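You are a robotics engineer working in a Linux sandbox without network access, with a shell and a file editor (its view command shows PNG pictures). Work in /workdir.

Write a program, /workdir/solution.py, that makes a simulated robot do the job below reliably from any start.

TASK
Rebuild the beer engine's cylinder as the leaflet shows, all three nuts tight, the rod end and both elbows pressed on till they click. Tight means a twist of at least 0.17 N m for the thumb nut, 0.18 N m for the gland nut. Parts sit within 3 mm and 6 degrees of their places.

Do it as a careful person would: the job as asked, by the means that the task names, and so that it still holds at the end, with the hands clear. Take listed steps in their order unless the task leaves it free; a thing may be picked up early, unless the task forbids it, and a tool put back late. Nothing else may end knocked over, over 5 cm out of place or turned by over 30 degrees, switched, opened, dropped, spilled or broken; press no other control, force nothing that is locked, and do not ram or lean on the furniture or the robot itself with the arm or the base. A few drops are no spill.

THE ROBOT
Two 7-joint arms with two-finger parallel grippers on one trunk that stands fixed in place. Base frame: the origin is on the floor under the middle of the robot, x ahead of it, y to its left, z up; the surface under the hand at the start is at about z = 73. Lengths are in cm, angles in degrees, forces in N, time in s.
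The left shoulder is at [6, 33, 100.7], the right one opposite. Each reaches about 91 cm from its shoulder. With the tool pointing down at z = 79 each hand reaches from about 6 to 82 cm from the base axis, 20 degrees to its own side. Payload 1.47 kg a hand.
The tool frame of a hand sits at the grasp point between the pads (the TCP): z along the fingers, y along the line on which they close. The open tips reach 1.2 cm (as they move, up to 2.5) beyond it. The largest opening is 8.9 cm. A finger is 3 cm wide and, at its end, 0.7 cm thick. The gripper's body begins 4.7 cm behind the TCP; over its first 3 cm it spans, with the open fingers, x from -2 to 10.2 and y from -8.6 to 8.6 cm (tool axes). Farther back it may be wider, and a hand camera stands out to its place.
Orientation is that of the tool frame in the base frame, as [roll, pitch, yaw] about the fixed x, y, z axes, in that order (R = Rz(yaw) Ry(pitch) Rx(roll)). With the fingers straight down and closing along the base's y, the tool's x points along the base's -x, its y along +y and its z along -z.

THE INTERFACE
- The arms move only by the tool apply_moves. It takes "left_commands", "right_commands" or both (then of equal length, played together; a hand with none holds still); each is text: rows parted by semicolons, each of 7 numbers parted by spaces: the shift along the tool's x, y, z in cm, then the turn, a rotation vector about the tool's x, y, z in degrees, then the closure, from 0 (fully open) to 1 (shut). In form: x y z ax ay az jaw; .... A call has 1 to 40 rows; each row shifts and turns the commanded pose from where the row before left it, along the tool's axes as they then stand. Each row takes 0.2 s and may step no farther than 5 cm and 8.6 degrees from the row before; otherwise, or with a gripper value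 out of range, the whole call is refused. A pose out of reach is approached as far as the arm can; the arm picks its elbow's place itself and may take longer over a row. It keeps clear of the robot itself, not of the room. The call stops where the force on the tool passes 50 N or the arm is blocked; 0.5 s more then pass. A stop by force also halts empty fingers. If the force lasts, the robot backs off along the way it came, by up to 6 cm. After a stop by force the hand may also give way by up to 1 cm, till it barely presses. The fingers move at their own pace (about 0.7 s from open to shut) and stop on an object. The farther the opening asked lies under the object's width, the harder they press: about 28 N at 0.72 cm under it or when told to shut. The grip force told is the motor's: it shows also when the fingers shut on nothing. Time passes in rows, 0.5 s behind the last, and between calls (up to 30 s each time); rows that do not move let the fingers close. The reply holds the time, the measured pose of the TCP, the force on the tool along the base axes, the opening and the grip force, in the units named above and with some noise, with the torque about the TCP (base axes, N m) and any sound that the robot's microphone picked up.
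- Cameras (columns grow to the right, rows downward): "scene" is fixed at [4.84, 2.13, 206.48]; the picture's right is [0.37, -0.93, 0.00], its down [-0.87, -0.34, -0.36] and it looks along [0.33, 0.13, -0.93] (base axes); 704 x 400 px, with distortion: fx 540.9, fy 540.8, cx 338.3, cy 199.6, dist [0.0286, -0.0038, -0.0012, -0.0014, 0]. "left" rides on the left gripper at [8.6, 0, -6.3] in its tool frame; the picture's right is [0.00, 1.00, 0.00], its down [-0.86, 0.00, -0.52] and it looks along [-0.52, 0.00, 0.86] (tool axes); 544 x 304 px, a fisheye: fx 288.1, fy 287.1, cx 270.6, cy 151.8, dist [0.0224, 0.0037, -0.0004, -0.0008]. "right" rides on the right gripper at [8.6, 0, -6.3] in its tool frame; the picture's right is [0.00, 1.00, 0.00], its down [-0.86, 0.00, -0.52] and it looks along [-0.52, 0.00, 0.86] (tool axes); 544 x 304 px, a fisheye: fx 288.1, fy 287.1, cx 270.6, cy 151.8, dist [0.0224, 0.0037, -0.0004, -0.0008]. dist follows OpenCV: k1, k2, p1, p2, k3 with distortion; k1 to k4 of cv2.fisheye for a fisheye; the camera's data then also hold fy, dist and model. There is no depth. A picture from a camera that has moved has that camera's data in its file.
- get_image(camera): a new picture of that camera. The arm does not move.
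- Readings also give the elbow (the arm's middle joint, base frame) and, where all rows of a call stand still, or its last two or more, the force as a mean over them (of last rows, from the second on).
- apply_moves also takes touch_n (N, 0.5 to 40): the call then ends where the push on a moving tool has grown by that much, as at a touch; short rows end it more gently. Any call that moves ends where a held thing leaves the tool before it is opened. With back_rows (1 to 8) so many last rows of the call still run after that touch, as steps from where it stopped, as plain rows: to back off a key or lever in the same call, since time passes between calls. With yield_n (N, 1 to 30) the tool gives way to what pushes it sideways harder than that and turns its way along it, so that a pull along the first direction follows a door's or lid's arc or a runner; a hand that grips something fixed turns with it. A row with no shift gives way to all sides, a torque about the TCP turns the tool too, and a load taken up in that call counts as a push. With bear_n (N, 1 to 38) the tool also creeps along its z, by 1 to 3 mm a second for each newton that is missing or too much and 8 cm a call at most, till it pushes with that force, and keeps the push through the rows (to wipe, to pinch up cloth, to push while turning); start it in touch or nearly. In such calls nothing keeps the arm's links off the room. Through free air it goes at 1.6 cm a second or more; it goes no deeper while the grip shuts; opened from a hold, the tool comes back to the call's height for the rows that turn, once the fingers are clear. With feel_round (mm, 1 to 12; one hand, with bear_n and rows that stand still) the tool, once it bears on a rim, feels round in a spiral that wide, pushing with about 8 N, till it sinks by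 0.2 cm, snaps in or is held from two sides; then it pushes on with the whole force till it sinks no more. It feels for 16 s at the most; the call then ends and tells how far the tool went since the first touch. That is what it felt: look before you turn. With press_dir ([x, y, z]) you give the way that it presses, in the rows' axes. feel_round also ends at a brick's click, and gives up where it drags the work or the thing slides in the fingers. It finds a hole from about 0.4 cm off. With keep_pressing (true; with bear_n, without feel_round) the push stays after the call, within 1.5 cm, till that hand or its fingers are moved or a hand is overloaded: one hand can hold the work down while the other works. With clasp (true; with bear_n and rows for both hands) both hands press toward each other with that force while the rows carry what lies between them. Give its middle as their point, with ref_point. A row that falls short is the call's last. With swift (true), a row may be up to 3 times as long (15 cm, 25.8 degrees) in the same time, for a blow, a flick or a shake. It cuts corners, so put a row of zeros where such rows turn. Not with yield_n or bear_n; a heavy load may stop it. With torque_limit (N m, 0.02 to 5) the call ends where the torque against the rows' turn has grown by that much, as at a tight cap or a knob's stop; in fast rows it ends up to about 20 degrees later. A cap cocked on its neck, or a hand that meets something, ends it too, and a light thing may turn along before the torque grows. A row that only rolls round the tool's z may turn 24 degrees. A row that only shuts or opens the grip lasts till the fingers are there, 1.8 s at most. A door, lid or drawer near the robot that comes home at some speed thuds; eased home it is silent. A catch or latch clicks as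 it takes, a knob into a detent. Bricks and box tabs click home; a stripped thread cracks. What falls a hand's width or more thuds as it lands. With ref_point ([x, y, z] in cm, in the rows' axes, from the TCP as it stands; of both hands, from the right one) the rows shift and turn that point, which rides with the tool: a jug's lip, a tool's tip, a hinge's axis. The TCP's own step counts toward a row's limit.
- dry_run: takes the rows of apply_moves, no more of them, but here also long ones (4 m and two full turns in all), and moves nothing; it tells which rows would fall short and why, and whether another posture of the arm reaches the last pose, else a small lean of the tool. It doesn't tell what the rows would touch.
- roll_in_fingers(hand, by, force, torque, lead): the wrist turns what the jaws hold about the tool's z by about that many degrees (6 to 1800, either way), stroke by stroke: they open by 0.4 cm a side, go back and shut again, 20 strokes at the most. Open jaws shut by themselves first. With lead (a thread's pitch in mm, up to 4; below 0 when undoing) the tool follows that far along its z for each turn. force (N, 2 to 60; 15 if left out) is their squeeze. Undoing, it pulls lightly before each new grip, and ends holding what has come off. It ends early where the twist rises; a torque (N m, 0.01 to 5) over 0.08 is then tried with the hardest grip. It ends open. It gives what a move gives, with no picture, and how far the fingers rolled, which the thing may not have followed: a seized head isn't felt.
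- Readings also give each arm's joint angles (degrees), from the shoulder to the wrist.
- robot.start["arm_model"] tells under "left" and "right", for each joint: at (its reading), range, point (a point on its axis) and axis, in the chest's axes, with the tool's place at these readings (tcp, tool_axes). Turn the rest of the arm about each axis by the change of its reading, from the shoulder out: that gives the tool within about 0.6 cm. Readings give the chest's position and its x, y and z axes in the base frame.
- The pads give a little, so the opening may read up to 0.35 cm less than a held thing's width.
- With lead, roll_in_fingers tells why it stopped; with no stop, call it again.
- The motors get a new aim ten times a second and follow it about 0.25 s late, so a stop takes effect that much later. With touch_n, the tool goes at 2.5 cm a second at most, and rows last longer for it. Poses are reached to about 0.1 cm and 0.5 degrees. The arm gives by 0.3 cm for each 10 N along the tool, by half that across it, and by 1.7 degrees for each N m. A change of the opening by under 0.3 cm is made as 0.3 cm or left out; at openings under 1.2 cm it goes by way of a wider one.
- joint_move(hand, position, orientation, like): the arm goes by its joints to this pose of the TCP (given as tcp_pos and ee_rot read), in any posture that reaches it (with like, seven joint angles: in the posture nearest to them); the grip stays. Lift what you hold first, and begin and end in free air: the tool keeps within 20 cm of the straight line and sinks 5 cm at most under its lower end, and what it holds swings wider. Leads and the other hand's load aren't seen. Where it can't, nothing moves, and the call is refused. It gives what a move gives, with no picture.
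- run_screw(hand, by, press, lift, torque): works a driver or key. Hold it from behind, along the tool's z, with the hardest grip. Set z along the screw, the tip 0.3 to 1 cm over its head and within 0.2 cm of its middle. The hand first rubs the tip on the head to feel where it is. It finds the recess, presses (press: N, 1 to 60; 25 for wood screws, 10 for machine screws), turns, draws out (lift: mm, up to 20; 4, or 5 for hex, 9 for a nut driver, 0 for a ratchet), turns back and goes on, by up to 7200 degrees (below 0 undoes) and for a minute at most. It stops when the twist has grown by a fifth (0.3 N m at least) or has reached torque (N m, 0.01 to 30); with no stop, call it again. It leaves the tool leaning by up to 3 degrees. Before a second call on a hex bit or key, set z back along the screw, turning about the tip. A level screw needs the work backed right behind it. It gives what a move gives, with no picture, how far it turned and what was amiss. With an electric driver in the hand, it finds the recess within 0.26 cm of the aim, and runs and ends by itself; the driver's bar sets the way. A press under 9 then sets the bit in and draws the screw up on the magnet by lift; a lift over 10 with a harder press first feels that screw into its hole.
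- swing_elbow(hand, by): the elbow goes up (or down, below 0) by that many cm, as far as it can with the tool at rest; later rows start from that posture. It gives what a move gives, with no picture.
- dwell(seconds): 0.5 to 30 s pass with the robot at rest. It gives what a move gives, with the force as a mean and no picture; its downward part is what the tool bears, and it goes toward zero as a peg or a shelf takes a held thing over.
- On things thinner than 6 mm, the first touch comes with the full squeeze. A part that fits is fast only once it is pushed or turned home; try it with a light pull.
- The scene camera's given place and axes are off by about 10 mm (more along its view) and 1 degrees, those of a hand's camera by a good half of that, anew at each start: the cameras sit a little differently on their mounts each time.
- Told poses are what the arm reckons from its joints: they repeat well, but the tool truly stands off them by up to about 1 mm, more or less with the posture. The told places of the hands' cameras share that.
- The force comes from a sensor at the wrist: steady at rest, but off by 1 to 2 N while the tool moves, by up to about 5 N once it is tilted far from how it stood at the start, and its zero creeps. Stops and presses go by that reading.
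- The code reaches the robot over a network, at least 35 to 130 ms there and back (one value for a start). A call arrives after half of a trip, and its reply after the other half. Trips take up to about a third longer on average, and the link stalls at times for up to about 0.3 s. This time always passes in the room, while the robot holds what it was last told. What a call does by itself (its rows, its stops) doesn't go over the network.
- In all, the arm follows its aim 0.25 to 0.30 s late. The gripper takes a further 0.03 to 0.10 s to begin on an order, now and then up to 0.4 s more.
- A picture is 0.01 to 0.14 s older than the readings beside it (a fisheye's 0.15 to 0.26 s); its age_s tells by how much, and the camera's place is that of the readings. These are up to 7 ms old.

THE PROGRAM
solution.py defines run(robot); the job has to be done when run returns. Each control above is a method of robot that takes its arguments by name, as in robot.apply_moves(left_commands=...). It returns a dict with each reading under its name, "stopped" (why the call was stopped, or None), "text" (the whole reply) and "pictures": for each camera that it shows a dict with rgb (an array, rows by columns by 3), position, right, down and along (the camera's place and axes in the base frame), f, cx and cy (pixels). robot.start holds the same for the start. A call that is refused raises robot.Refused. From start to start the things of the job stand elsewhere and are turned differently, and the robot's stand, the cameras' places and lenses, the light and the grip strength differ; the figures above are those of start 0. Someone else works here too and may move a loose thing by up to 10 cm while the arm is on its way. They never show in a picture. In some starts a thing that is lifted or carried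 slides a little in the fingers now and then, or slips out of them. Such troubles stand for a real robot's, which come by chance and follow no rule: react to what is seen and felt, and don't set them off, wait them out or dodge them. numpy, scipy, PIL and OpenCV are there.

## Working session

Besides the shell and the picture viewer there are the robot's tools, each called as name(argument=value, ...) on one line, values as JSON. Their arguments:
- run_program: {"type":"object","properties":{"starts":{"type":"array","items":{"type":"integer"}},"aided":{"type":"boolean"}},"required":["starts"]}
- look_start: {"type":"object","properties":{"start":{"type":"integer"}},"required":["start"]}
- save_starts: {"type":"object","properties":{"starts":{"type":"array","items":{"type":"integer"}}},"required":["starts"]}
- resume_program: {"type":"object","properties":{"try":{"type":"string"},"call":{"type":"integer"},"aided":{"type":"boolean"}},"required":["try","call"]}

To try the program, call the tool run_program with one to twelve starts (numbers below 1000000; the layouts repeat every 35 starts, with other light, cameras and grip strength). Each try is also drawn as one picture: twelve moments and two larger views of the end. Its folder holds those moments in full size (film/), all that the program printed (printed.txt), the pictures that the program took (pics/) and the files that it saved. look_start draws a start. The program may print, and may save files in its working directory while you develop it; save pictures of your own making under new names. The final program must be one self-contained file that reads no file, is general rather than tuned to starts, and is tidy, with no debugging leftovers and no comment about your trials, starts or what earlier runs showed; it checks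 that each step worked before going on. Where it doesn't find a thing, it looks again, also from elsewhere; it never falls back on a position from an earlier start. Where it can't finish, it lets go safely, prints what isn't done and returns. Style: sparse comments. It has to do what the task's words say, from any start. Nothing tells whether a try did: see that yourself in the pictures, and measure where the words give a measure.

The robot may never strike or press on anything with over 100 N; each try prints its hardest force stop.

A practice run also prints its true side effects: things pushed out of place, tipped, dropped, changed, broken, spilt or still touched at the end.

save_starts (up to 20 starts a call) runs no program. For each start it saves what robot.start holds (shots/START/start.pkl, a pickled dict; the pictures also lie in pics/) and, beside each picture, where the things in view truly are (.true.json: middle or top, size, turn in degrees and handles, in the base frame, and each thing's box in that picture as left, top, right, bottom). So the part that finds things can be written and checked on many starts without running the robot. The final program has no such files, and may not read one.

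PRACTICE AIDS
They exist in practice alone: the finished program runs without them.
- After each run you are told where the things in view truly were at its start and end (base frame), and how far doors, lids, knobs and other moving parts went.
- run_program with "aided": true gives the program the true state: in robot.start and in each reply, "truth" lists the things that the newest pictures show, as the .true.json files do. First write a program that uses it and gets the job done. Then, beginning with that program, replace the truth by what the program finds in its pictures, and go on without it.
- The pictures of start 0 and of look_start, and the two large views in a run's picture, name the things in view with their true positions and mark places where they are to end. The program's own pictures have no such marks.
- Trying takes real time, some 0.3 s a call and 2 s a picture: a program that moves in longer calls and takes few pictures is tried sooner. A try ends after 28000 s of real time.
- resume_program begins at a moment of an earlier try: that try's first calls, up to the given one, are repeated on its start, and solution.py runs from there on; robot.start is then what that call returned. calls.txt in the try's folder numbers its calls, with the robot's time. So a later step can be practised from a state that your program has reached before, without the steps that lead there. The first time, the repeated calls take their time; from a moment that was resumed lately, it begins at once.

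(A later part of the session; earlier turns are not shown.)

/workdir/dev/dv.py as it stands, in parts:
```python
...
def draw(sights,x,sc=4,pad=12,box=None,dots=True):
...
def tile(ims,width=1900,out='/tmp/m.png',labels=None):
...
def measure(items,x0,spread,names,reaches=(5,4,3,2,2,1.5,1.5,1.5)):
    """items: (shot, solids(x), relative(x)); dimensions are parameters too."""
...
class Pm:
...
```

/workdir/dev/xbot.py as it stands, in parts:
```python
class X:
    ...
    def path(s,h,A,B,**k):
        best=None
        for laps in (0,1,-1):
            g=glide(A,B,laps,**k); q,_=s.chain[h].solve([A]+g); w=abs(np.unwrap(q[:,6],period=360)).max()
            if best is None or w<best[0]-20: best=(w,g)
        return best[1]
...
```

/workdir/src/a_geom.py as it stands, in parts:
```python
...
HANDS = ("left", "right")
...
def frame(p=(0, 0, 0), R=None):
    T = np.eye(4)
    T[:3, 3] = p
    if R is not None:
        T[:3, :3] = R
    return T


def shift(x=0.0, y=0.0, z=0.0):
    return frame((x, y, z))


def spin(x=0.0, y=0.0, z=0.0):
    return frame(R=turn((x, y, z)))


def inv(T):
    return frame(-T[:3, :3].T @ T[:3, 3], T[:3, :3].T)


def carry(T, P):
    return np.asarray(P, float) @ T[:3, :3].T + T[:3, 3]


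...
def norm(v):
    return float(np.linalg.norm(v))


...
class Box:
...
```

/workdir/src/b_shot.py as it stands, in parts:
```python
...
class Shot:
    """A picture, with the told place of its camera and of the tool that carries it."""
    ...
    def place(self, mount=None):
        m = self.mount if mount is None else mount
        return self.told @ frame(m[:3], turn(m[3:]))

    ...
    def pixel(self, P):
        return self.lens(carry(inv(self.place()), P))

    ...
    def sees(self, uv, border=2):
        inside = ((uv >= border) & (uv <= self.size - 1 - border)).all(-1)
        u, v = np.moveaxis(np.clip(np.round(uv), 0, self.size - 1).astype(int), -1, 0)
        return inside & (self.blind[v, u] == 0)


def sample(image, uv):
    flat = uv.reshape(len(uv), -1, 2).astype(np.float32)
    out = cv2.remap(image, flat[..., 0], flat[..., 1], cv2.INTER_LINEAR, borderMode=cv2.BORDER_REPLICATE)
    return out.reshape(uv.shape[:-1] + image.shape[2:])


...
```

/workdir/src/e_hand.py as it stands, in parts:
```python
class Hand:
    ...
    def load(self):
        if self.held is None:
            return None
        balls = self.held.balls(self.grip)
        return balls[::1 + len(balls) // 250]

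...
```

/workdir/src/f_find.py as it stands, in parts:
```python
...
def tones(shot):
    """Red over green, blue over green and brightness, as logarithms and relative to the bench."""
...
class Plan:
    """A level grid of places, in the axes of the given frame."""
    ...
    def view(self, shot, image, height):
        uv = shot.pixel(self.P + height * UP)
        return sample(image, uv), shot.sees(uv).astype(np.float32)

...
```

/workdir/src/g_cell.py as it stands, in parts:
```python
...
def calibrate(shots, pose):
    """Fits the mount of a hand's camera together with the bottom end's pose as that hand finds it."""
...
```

```bash
cd /workdir; cat >> dev/dv.py <<'E'

def pose_of(r,h): return frame(r[h+'_tcp_pos'],Rotation.from_euler('xyz',r[h+'_ee_rot'],degrees=True).as_matrix())
def rundir(k):
    return sorted(glob.glob(f'/workdir/runs/*_start{k}'))[-1] if isinstance(k,int) else glob.glob(f'/workdir/runs/{k}*')[0]
def load_log(k): return pickle.load(open(rundir(k)+'/log.pkl','rb'))
def log_shots(log,mounts=None):
    mounts=mounts or {h:np.zeros(6) for h in HANDS+('scene',)}
    out=[];last=log[0][2]
    for i,(name,kw,r) in enumerate(log):
        if isinstance(r,dict) and 'left_tcp_pos' in r: last=r
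        if name=='get_image':
            c=kw['camera']
            s=Shot(r['pictures'][c],mounts[c]) if c=='scene' else Shot(r['pictures'][c],mounts[c],pose_of(last,c),last[c+'_opening'])
            s.cam=c;s.call=i;s.truth=r.get('truth'); out.append(s)
    return out
def survey_data(k):
    f=f'/tmp/sv_{k}.pkl'
    log=pickle.load(open(sorted(glob.glob(f'/workdir/runs/*_start{k}'))[0]+'/log.pkl','rb'))
    if os.path.exists(f):
        mounts,base=pickle.load(open(f,'rb')); shots=log_shots(log,mounts)
    else:
        shots=log_shots(log); base=pickle.load(open('/tmp/fix.pkl','rb'))[k%35]; base[2,3]=73
        mounts={'scene':np.zeros(6)}
        for h in HANDS:
            m=[s for s in shots if s.cam==h][:6]
            if m: base=calibrate(m,base).pose; mounts[h]=m[0].mount
        pickle.dump((mounts,base),open(f,'wb')); shots=log_shots(log,mounts)
    st=log[0][2]; truth={}
    for r in [st]+[r for n,_,r in log if n=='get_image']:
        tr=r.get('truth') or []
        for t in (tr if isinstance(tr,list) else sum(tr.values(),[])): truth[(t['name'],tuple(t['centre']))]=t
    return [s for s in shots if s.cam!='scene'],base,[t for t in truth.values() if 'stopper' not in t['name']],[s for s in shots if s.cam=='scene']
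E
cat > dev/t5.py <<'E'
import sys; sys.path.insert(0,'dev')
from dv import *
shots,base,truth,sc=survey_data(int(sys.argv[1]))
print(len(truth))
tile([s.rgb[::-1,::-1,::-1].copy() for s in shots][:16],width=2200,labels=[s.cam+str(i) for i,s in enumerate(shots)])
E
python3 dev/t5.py 41
```

```text
15
```

View /tmp/m.png

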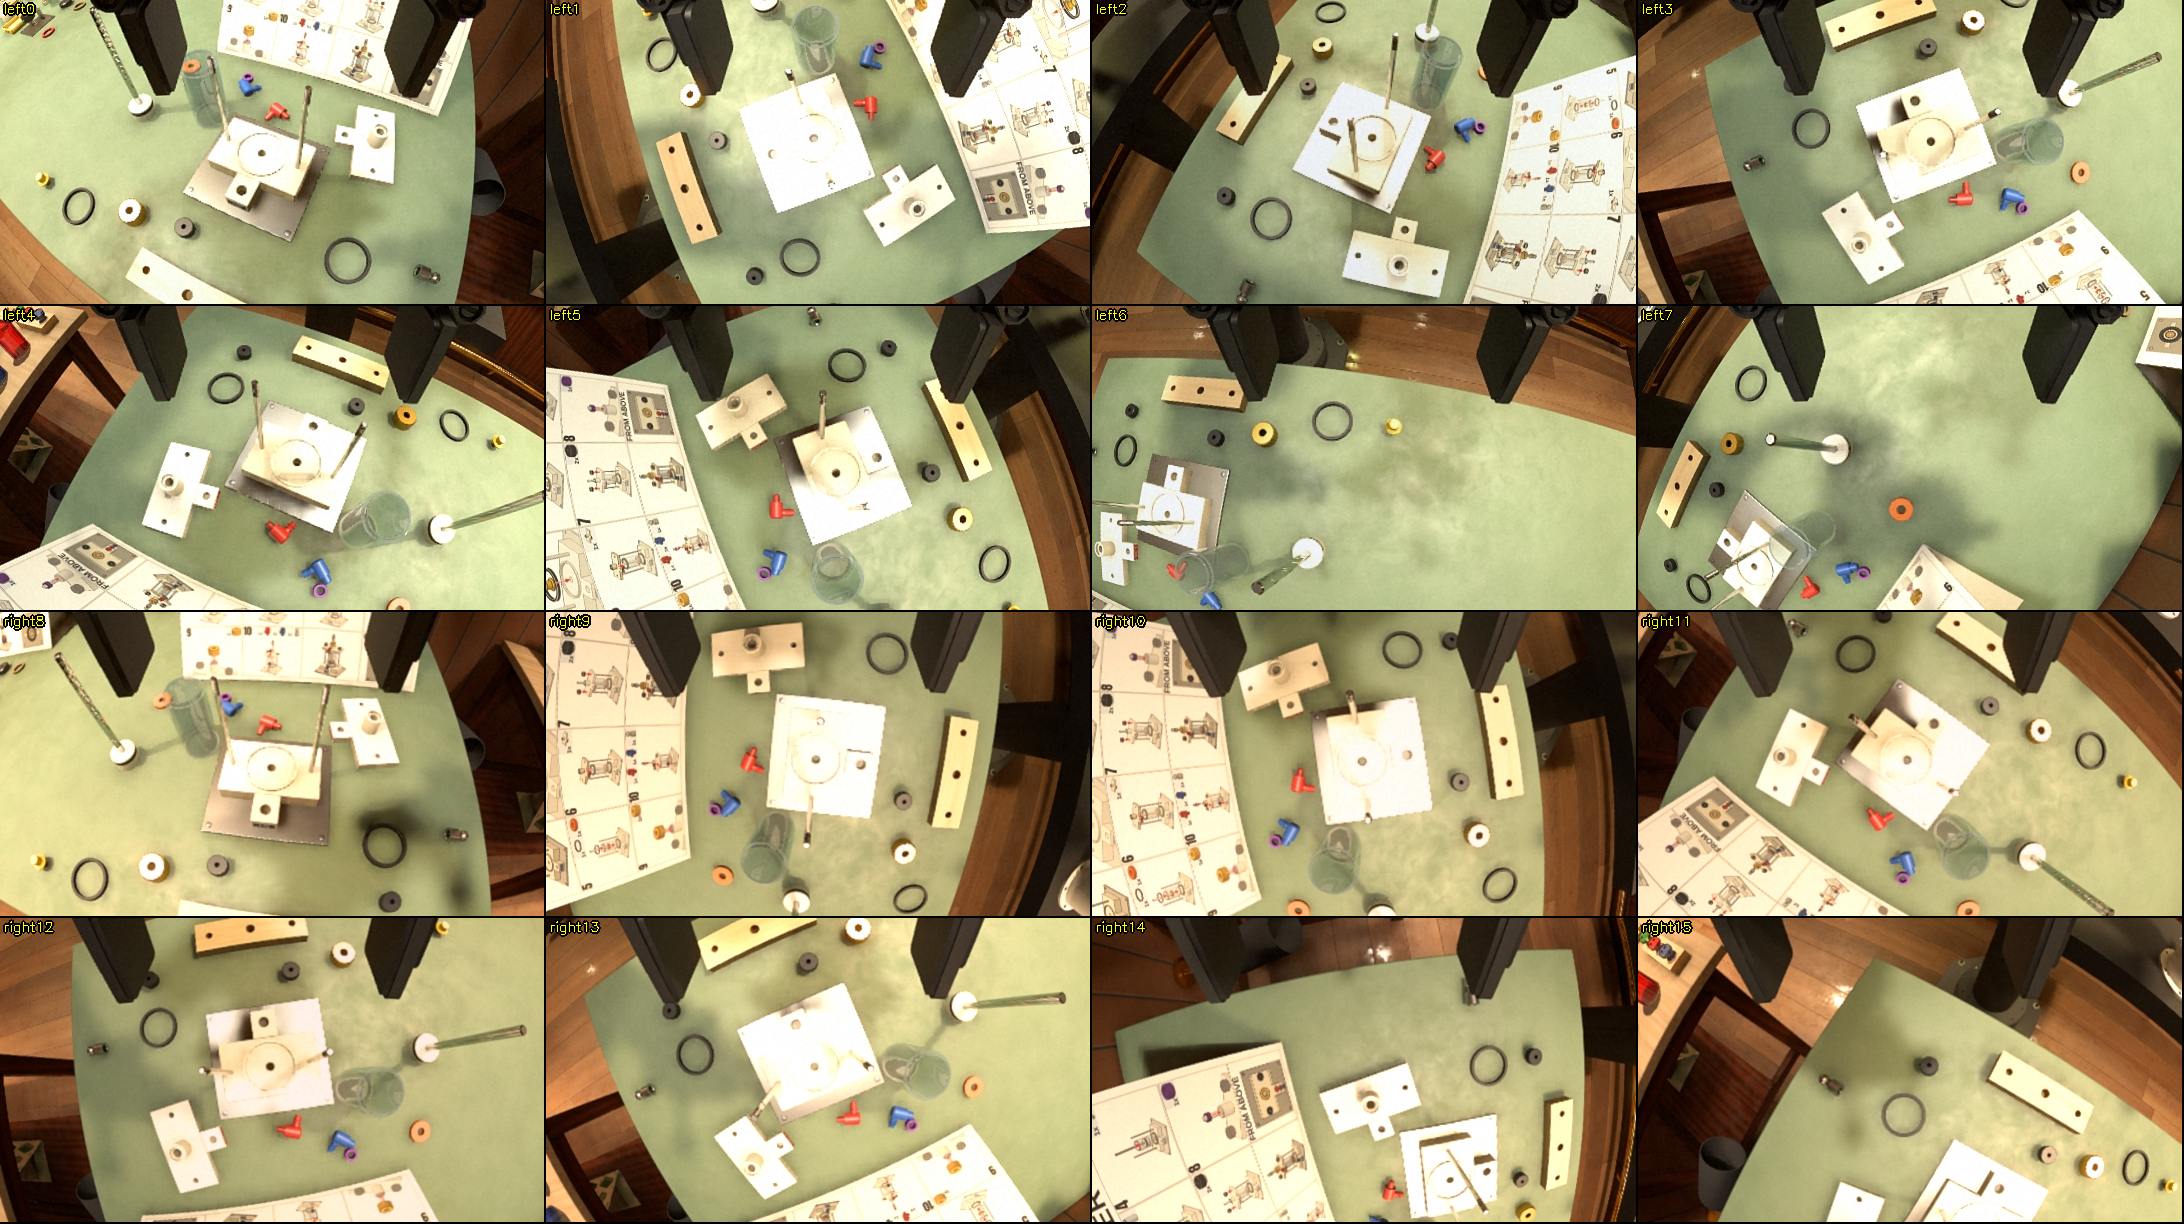

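```bash
cd /workdir; cat > dev/t6.py <<'E'
import sys; sys.path.insert(0,'dev')
from dv import *
import warnings; warnings.simplefilter('ignore')
ims=[];ks=[int(a) for a in sys.argv[1:]]
for k in ks:
    shots,base,truth,sc=survey_data(k)
    plan=Plan(base,(-36,32),(-42,52),0.15)
    V=[]
    for s in shots:
        t,w=plan.view(s,tones(s),0.8)
        d=np.linalg.norm(plan.P-s.place()[:3,3],axis=-1)
        t[(w==0)|(d>62)]=np.nan; V.append(t)
    m=np.nanmedian(V,axis=0); m=np.nan_to_num(m,nan=0)
    rgb=np.exp(np.dstack([m[...,0]+m[...,2]-0.1,m[...,2],m[...,1]+m[...,2]-0.3]))*150
    ims.append(np.clip(rgb,0,255).astype(np.uint8)[::-1,::-1,::-1])
tile(ims,labels=ks)
E
time python3 dev/t6.py 35 36 37 38 39 40 41 43 45
```

```text
real	0m27.740s
user	0m26.567s
sys	0m1.587s
```

View /tmp/m.png

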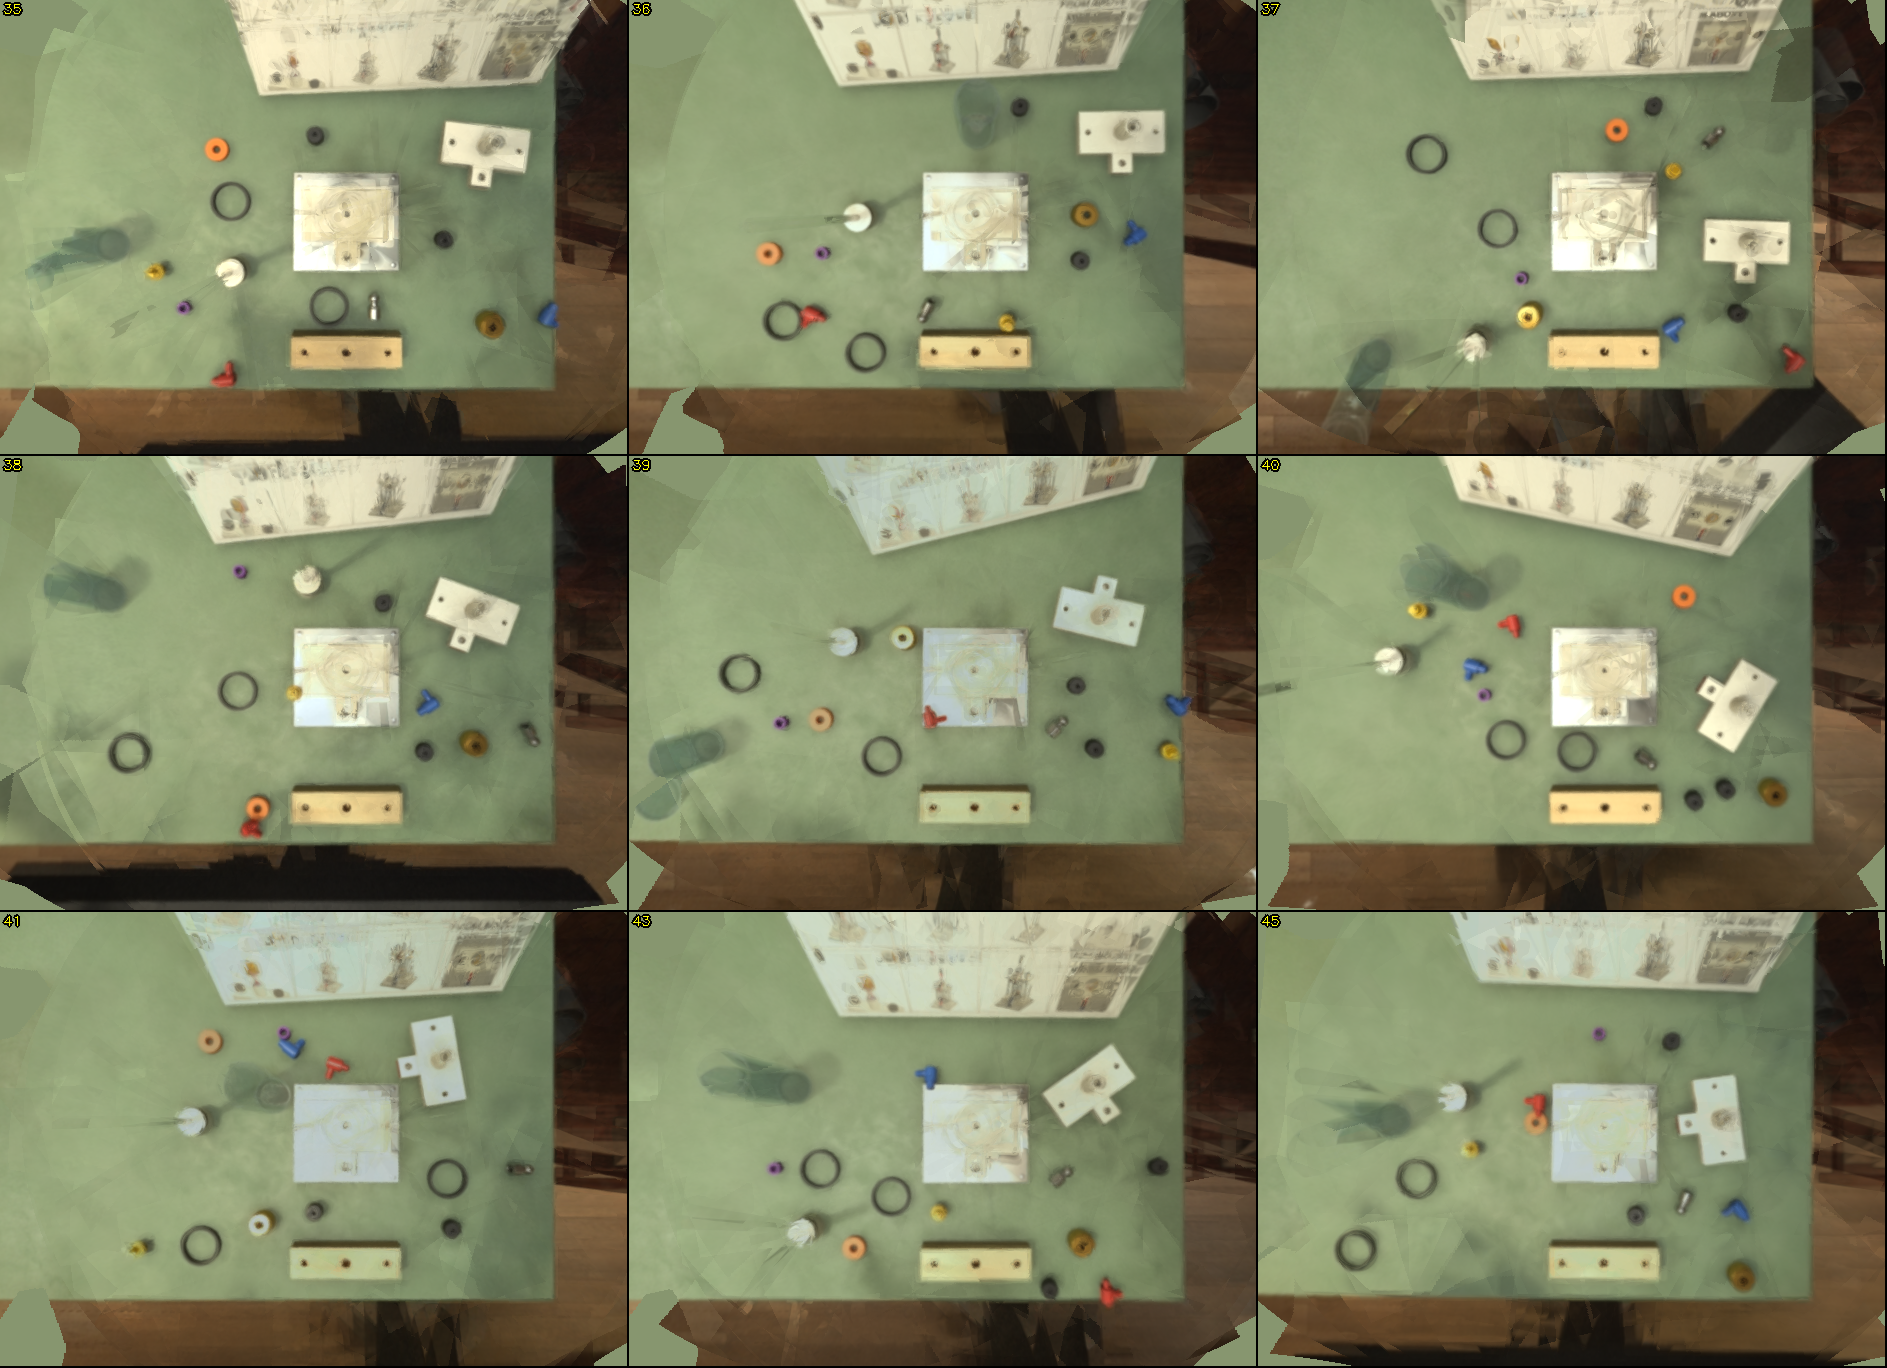

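```bash
cd /workdir; cat > dev/t7.py <<'E'
import sys; sys.path.insert(0,'dev')
from dv import *
rng=np.random.default_rng(0)
D={}
spec={'inlet valve':(0.8,2.0),'barrel seal':None,'cylinder barrel':(2.0,4),'piston':(1.3,2.65),'piston flap':(1.15,0.8),'top end':(2.3,1.3),'rod seal':(0.7,0.9),'thumb nut':(0.8,1.7),'gland nut':(1.2,1.6),'rod end':(0.3,1),'inlet elbow':(0.3,1),'outlet elbow':(0.3,1)}
for k in range(35,48):
    shots,base,truth,sc=survey_data(k)
    for t in truth:
        if t['name'] not in spec: print(t['name']); continue
        a=rng.uniform(0,6.28,12); r,h=spec[t['name']] or (2.7,0.55)
        P=np.array([*t['centre'][:2],73+h])+np.c_[r*np.cos(a),r*np.sin(a),0*a]
        if t['name']=='top end': P+=1.45*np.array([math.cos(math.radians(t['yaw']+90)),math.sin(math.radians(t['yaw']+90)),0])
        for s in shots:
            uv=s.pixel(P); ok=s.sees(uv)
            if ok.all() and norm(P[0]-s.place()[:3,3])<50: D.setdefault(t['name'],[]).append(sample(tones(s),uv[:,None])[:,0])
    for s in shots:
        P=carry(base,np.c_[rng.uniform(-24,15,40),rng.uniform(10,45,40),np.zeros(40)]); uv=s.pixel(P); ok=s.sees(uv)
        if ok.any(): D.setdefault('bench',[]).append(sample(tones(s),uv[ok][:,None])[:,0])
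ims=[];lab=[]
for n,v in D.items():
    v=np.vstack(v); print(f'{n:16s}',np.percentile(v,[5,25,50,75,95],axis=0).T.round(2).tolist())
    im=np.full((480,260,3),255,np.uint8)
    for x in np.arange(-1,1.6,0.5): cv2.line(im,(int(100+x*100),0),(int(100+x*100),480),(200,200,200) if x else (0,0,0),1)
    for y in np.arange(-1,1.6,0.5): cv2.line(im,(0,int(150-y*100)),(260,int(150-y*100)),(200,200,200) if y else (0,0,0),1)
    for y in (-2,-1,0,1): cv2.line(im,(0,int(350-y*50)),(260,int(350-y*50)),(200,200,200) if y else (0,0,0),1)
    for u,w,g in v[:3000]:
        cv2.circle(im,(int(100+u*100),int(150-w*100)),0,(0,0,255)); cv2.circle(im,(int(100+u*100),int(350-g*50)),0,(255,0,0))
    ims.append(im);lab.append(n)
tile(ims,labels=lab)
E
time python3 dev/t7.py
```

```text
cylinder leaflet
red decanter
cylinder leaflet
cylinder leaflet
cylinder leaflet
cylinder leaflet
cylinder leaflet
cylinder leaflet
cylinder leaflet
cylinder leaflet
cylinder leaflet
cylinder leaflet
cylinder leaflet
cylinder leaflet
inlet valve      [[0.03, 0.16, 0.25, 0.32, 0.37], [-1.36, -0.9, -0.55, -0.33, -0.05], [-0.42, -0.13, 0.09, 0.24, 0.43]]
barrel seal      [[0.05, 0.07, 0.09, 0.1, 0.12], [0.03, 0.07, 0.09, 0.11, 0.14], [-0.98, -0.72, -0.55, -0.44, -0.25]]
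cylinder barrel  [[-0.1, -0.05, -0.03, -0.01, 0.05], [0.0, 0.03, 0.05, 0.08, 0.12], [-0.44, -0.35, -0.29, -0.21, -0.09]]
piston           [[-0.0, 0.03, 0.06, 0.11, 0.16], [0.03, 0.12, 0.17, 0.26, 0.31], [-0.12, 0.25, 0.34, 0.44, 0.58]]
piston flap      [[0.15, 0.3, 0.45, 0.67, 0.74], [-0.53, -0.38, -0.19, -0.09, 0.01], [-0.41, -0.12, 0.01, 0.08, 0.16]]
top end          [[0.01, 0.04, 0.11, 0.13, 0.16], [0.03, 0.12, 0.14, 0.19, 0.28], [-0.11, 0.18, 0.29, 0.37, 0.48]]
rod seal         [[0.27, 0.35, 0.4, 0.45, 0.51], [0.4, 0.52, 0.6, 0.65, 0.75], [-0.77, -0.55, -0.45, -0.34, -0.16]]
thumb nut        [[0.07, 0.1, 0.11, 0.13, 0.16], [0.08, 0.15, 0.18, 0.2, 0.22], [-1.33, -1.0, -0.83, -0.61, -0.25]]
gland nut        [[0.02, 0.07, 0.35, 0.39, 0.45], [-0.73, -0.62, -0.56, -0.15, 0.3], [-0.97, -0.59, -0.25, 0.25, 0.48]]
rod end          [[0.06, 0.1, 0.12, 0.15, 0.22], [0.01, 0.07, 0.12, 0.16, 0.22], [-0.91, -0.66, -0.41, -0.14, 0.24]]
inlet elbow      [[-0.35, -0.29, -0.22, -0.13, -0.02], [0.2, 0.48, 0.64, 0.71, 0.77], [-1.0, -0.69, -0.48, -0.36, -0.19]]
outlet elbow     [[0.19, 0.6, 0.91, 1.07, 1.2], [-0.09, -0.02, 0.01, 0.05, 0.16], [-1.29, -0.96, -0.73, -0.49, -0.08]]
bench            [[-0.02, -0.0, 0.01, 0.02, 0.05], [-0.04, -0.01, 0.01, 0.02, 0.07], [-0.32, -0.0, 0.08, 0.13, 0.22]]
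real	0m9.020s
user	0m9.135s
sys	0m0.084s
```

View /tmp/m.png

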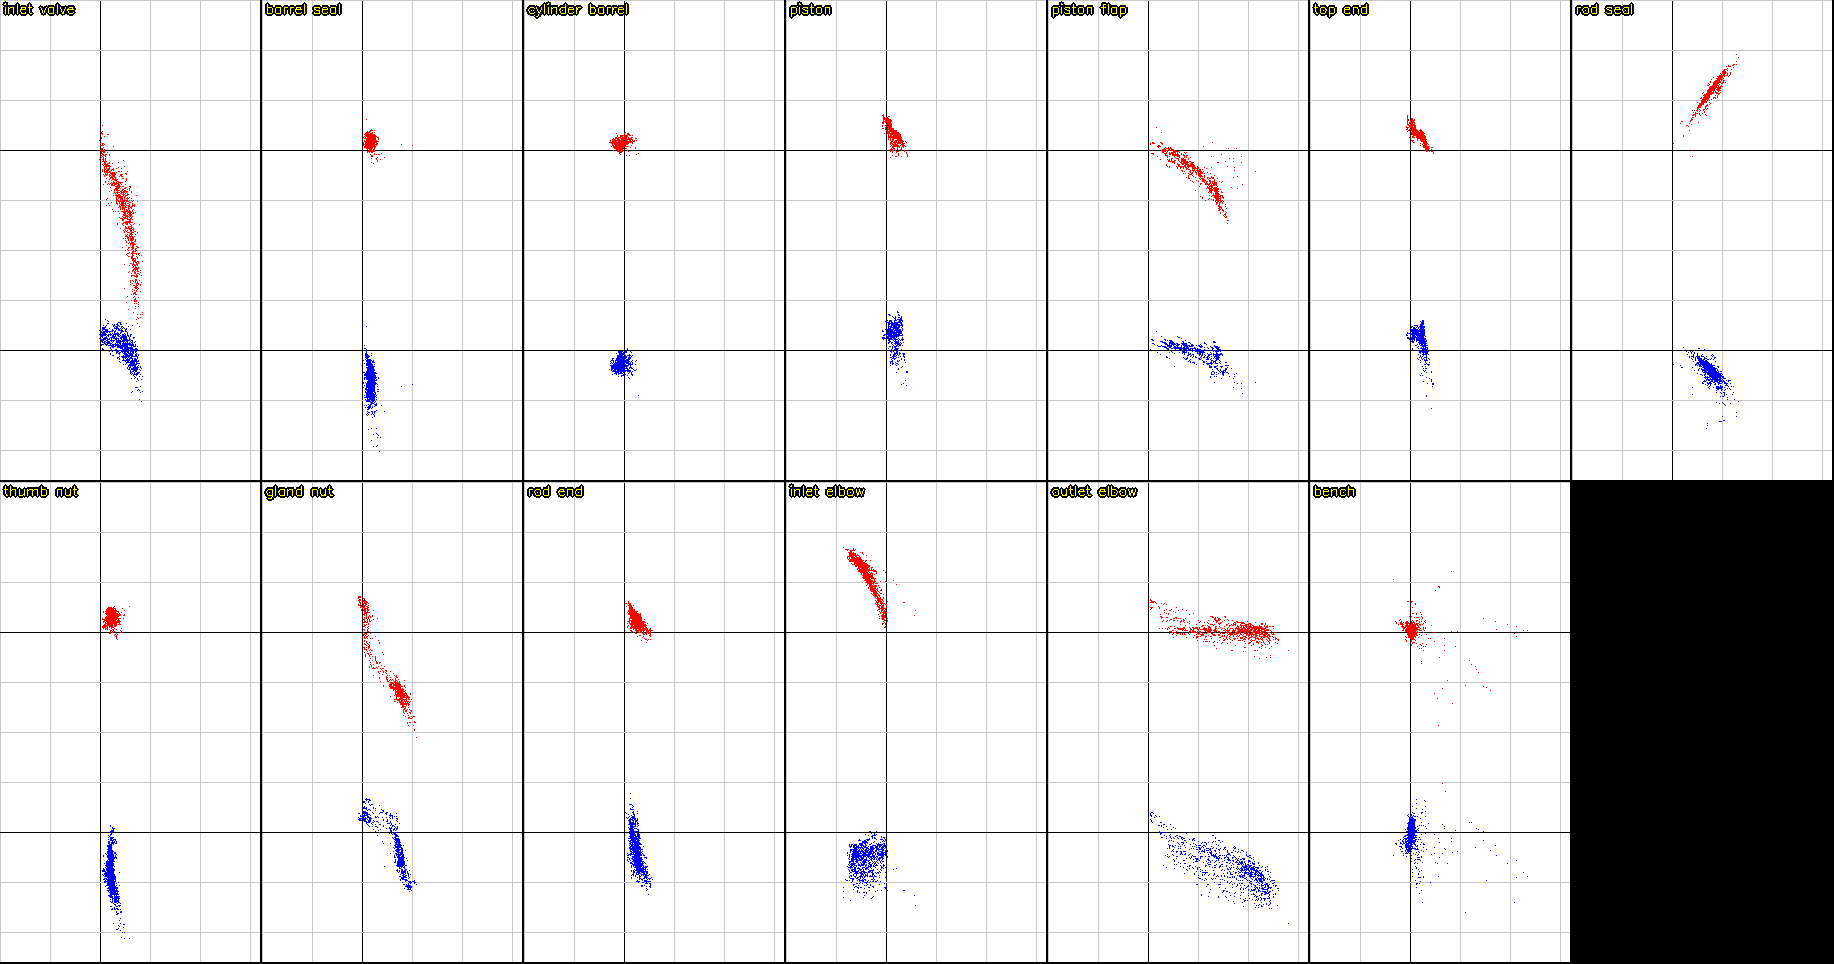

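```bash
cd /workdir; cat > dev/t8.py <<'E'
import sys; sys.path.insert(0,'dev')
from dv import *
for k in (35,38,40):
    shots,base,truth,sc=survey_data(k)
    t=[t for t in truth if 'leaflet' in t['name']][0]; print(t)
    p=Pm(x=(t['centre'][0]-8.3,1),y=(t['centre'][1],1),yaw=(t['yaw']+90,2),lean=(32,2),w=(21.3,1),h=(31,1),z=(73,0.01))
    def rel(x,s):
        o=p(x); return inv(s.place())@shift(t['centre'][0],o.y,o.z)@spin(z=o.yaw)@shift(o.x-t['centre'][0])@spin(y=o.lean)
    def sol(x):
        o=p(x); return [Box((0,-o.w,0),(0.05,o.w,o.h))]
    f,ss=measure([(s,sol,lambda x,s=s:rel(x,s)) for s in shots],p.x0,p.sp,p.names,(10,8,6,5,4,3,2,2,1.5))
tile([draw([s],f.x,sc=600) for s in ss if len(s.P)>100][:6]+[cv2.resize(sc[0].rgb[...,::-1],None,fx=1,fy=1)])
E
time python3 dev/t8.py
```

```text
{'name': 'cylinder leaflet', 'centre': [84.3, 4.7, 86.3], 'size': [42.0, 19.3, 26.5], 'yaw': -87.0, 'tilt': 0, 'foot_top_z': [73.0, 99.5]}
x=74.827(0.013) y=4.778(0.017) yaw=2.791(0.054) lean=28.246(0.187) w=21.168(0.023) h=31.000(1.000) z=73.002(0.010)
share [0.85 0.69 0.82 0.91 0.04 0.68 1.   0.11 0.4  0.52 0.53 0.33 0.68 0.8  0.82 0.07]
{'name': 'cylinder leaflet', 'centre': [81.6, -8.0, 86.3], 'size': [42.0, 19.3, 26.5], 'yaw': -84.0, 'tilt': 0, 'foot_top_z': [73.0, 99.5]}
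x=72.151(0.010) y=-8.068(0.014) yaw=6.195(0.045) lean=28.579(0.142) w=21.146(0.017) h=31.000(1.000) z=73.004(0.010)
share [0.06 0.98 0.97 0.96 0.   0.96 0.   0.95 0.28 0.6  0.77 0.89 0.75 0.88 0.91 0.  ]
{'name': 'cylinder leaflet', 'centre': [96.6, -3.6, 86.3], 'size': [42.0, 19.3, 26.5], 'yaw': -102.0, 'tilt': 0, 'foot_top_z': [73.0, 99.5]}
x=87.173(0.012) y=-3.419(0.013) yaw=-11.386(0.049) lean=28.859(0.139) w=21.189(0.017) h=31.000(1.000) z=73.005(0.010)
share [0.11 0.88 0.99 1.   0.99 0.99 0.   0.5  0.76 0.97 0.74 0.44 0.22 0.3  0.6  0.  ]
real	0m1.835s
user	0m1.989s
sys	0m0.052s
```

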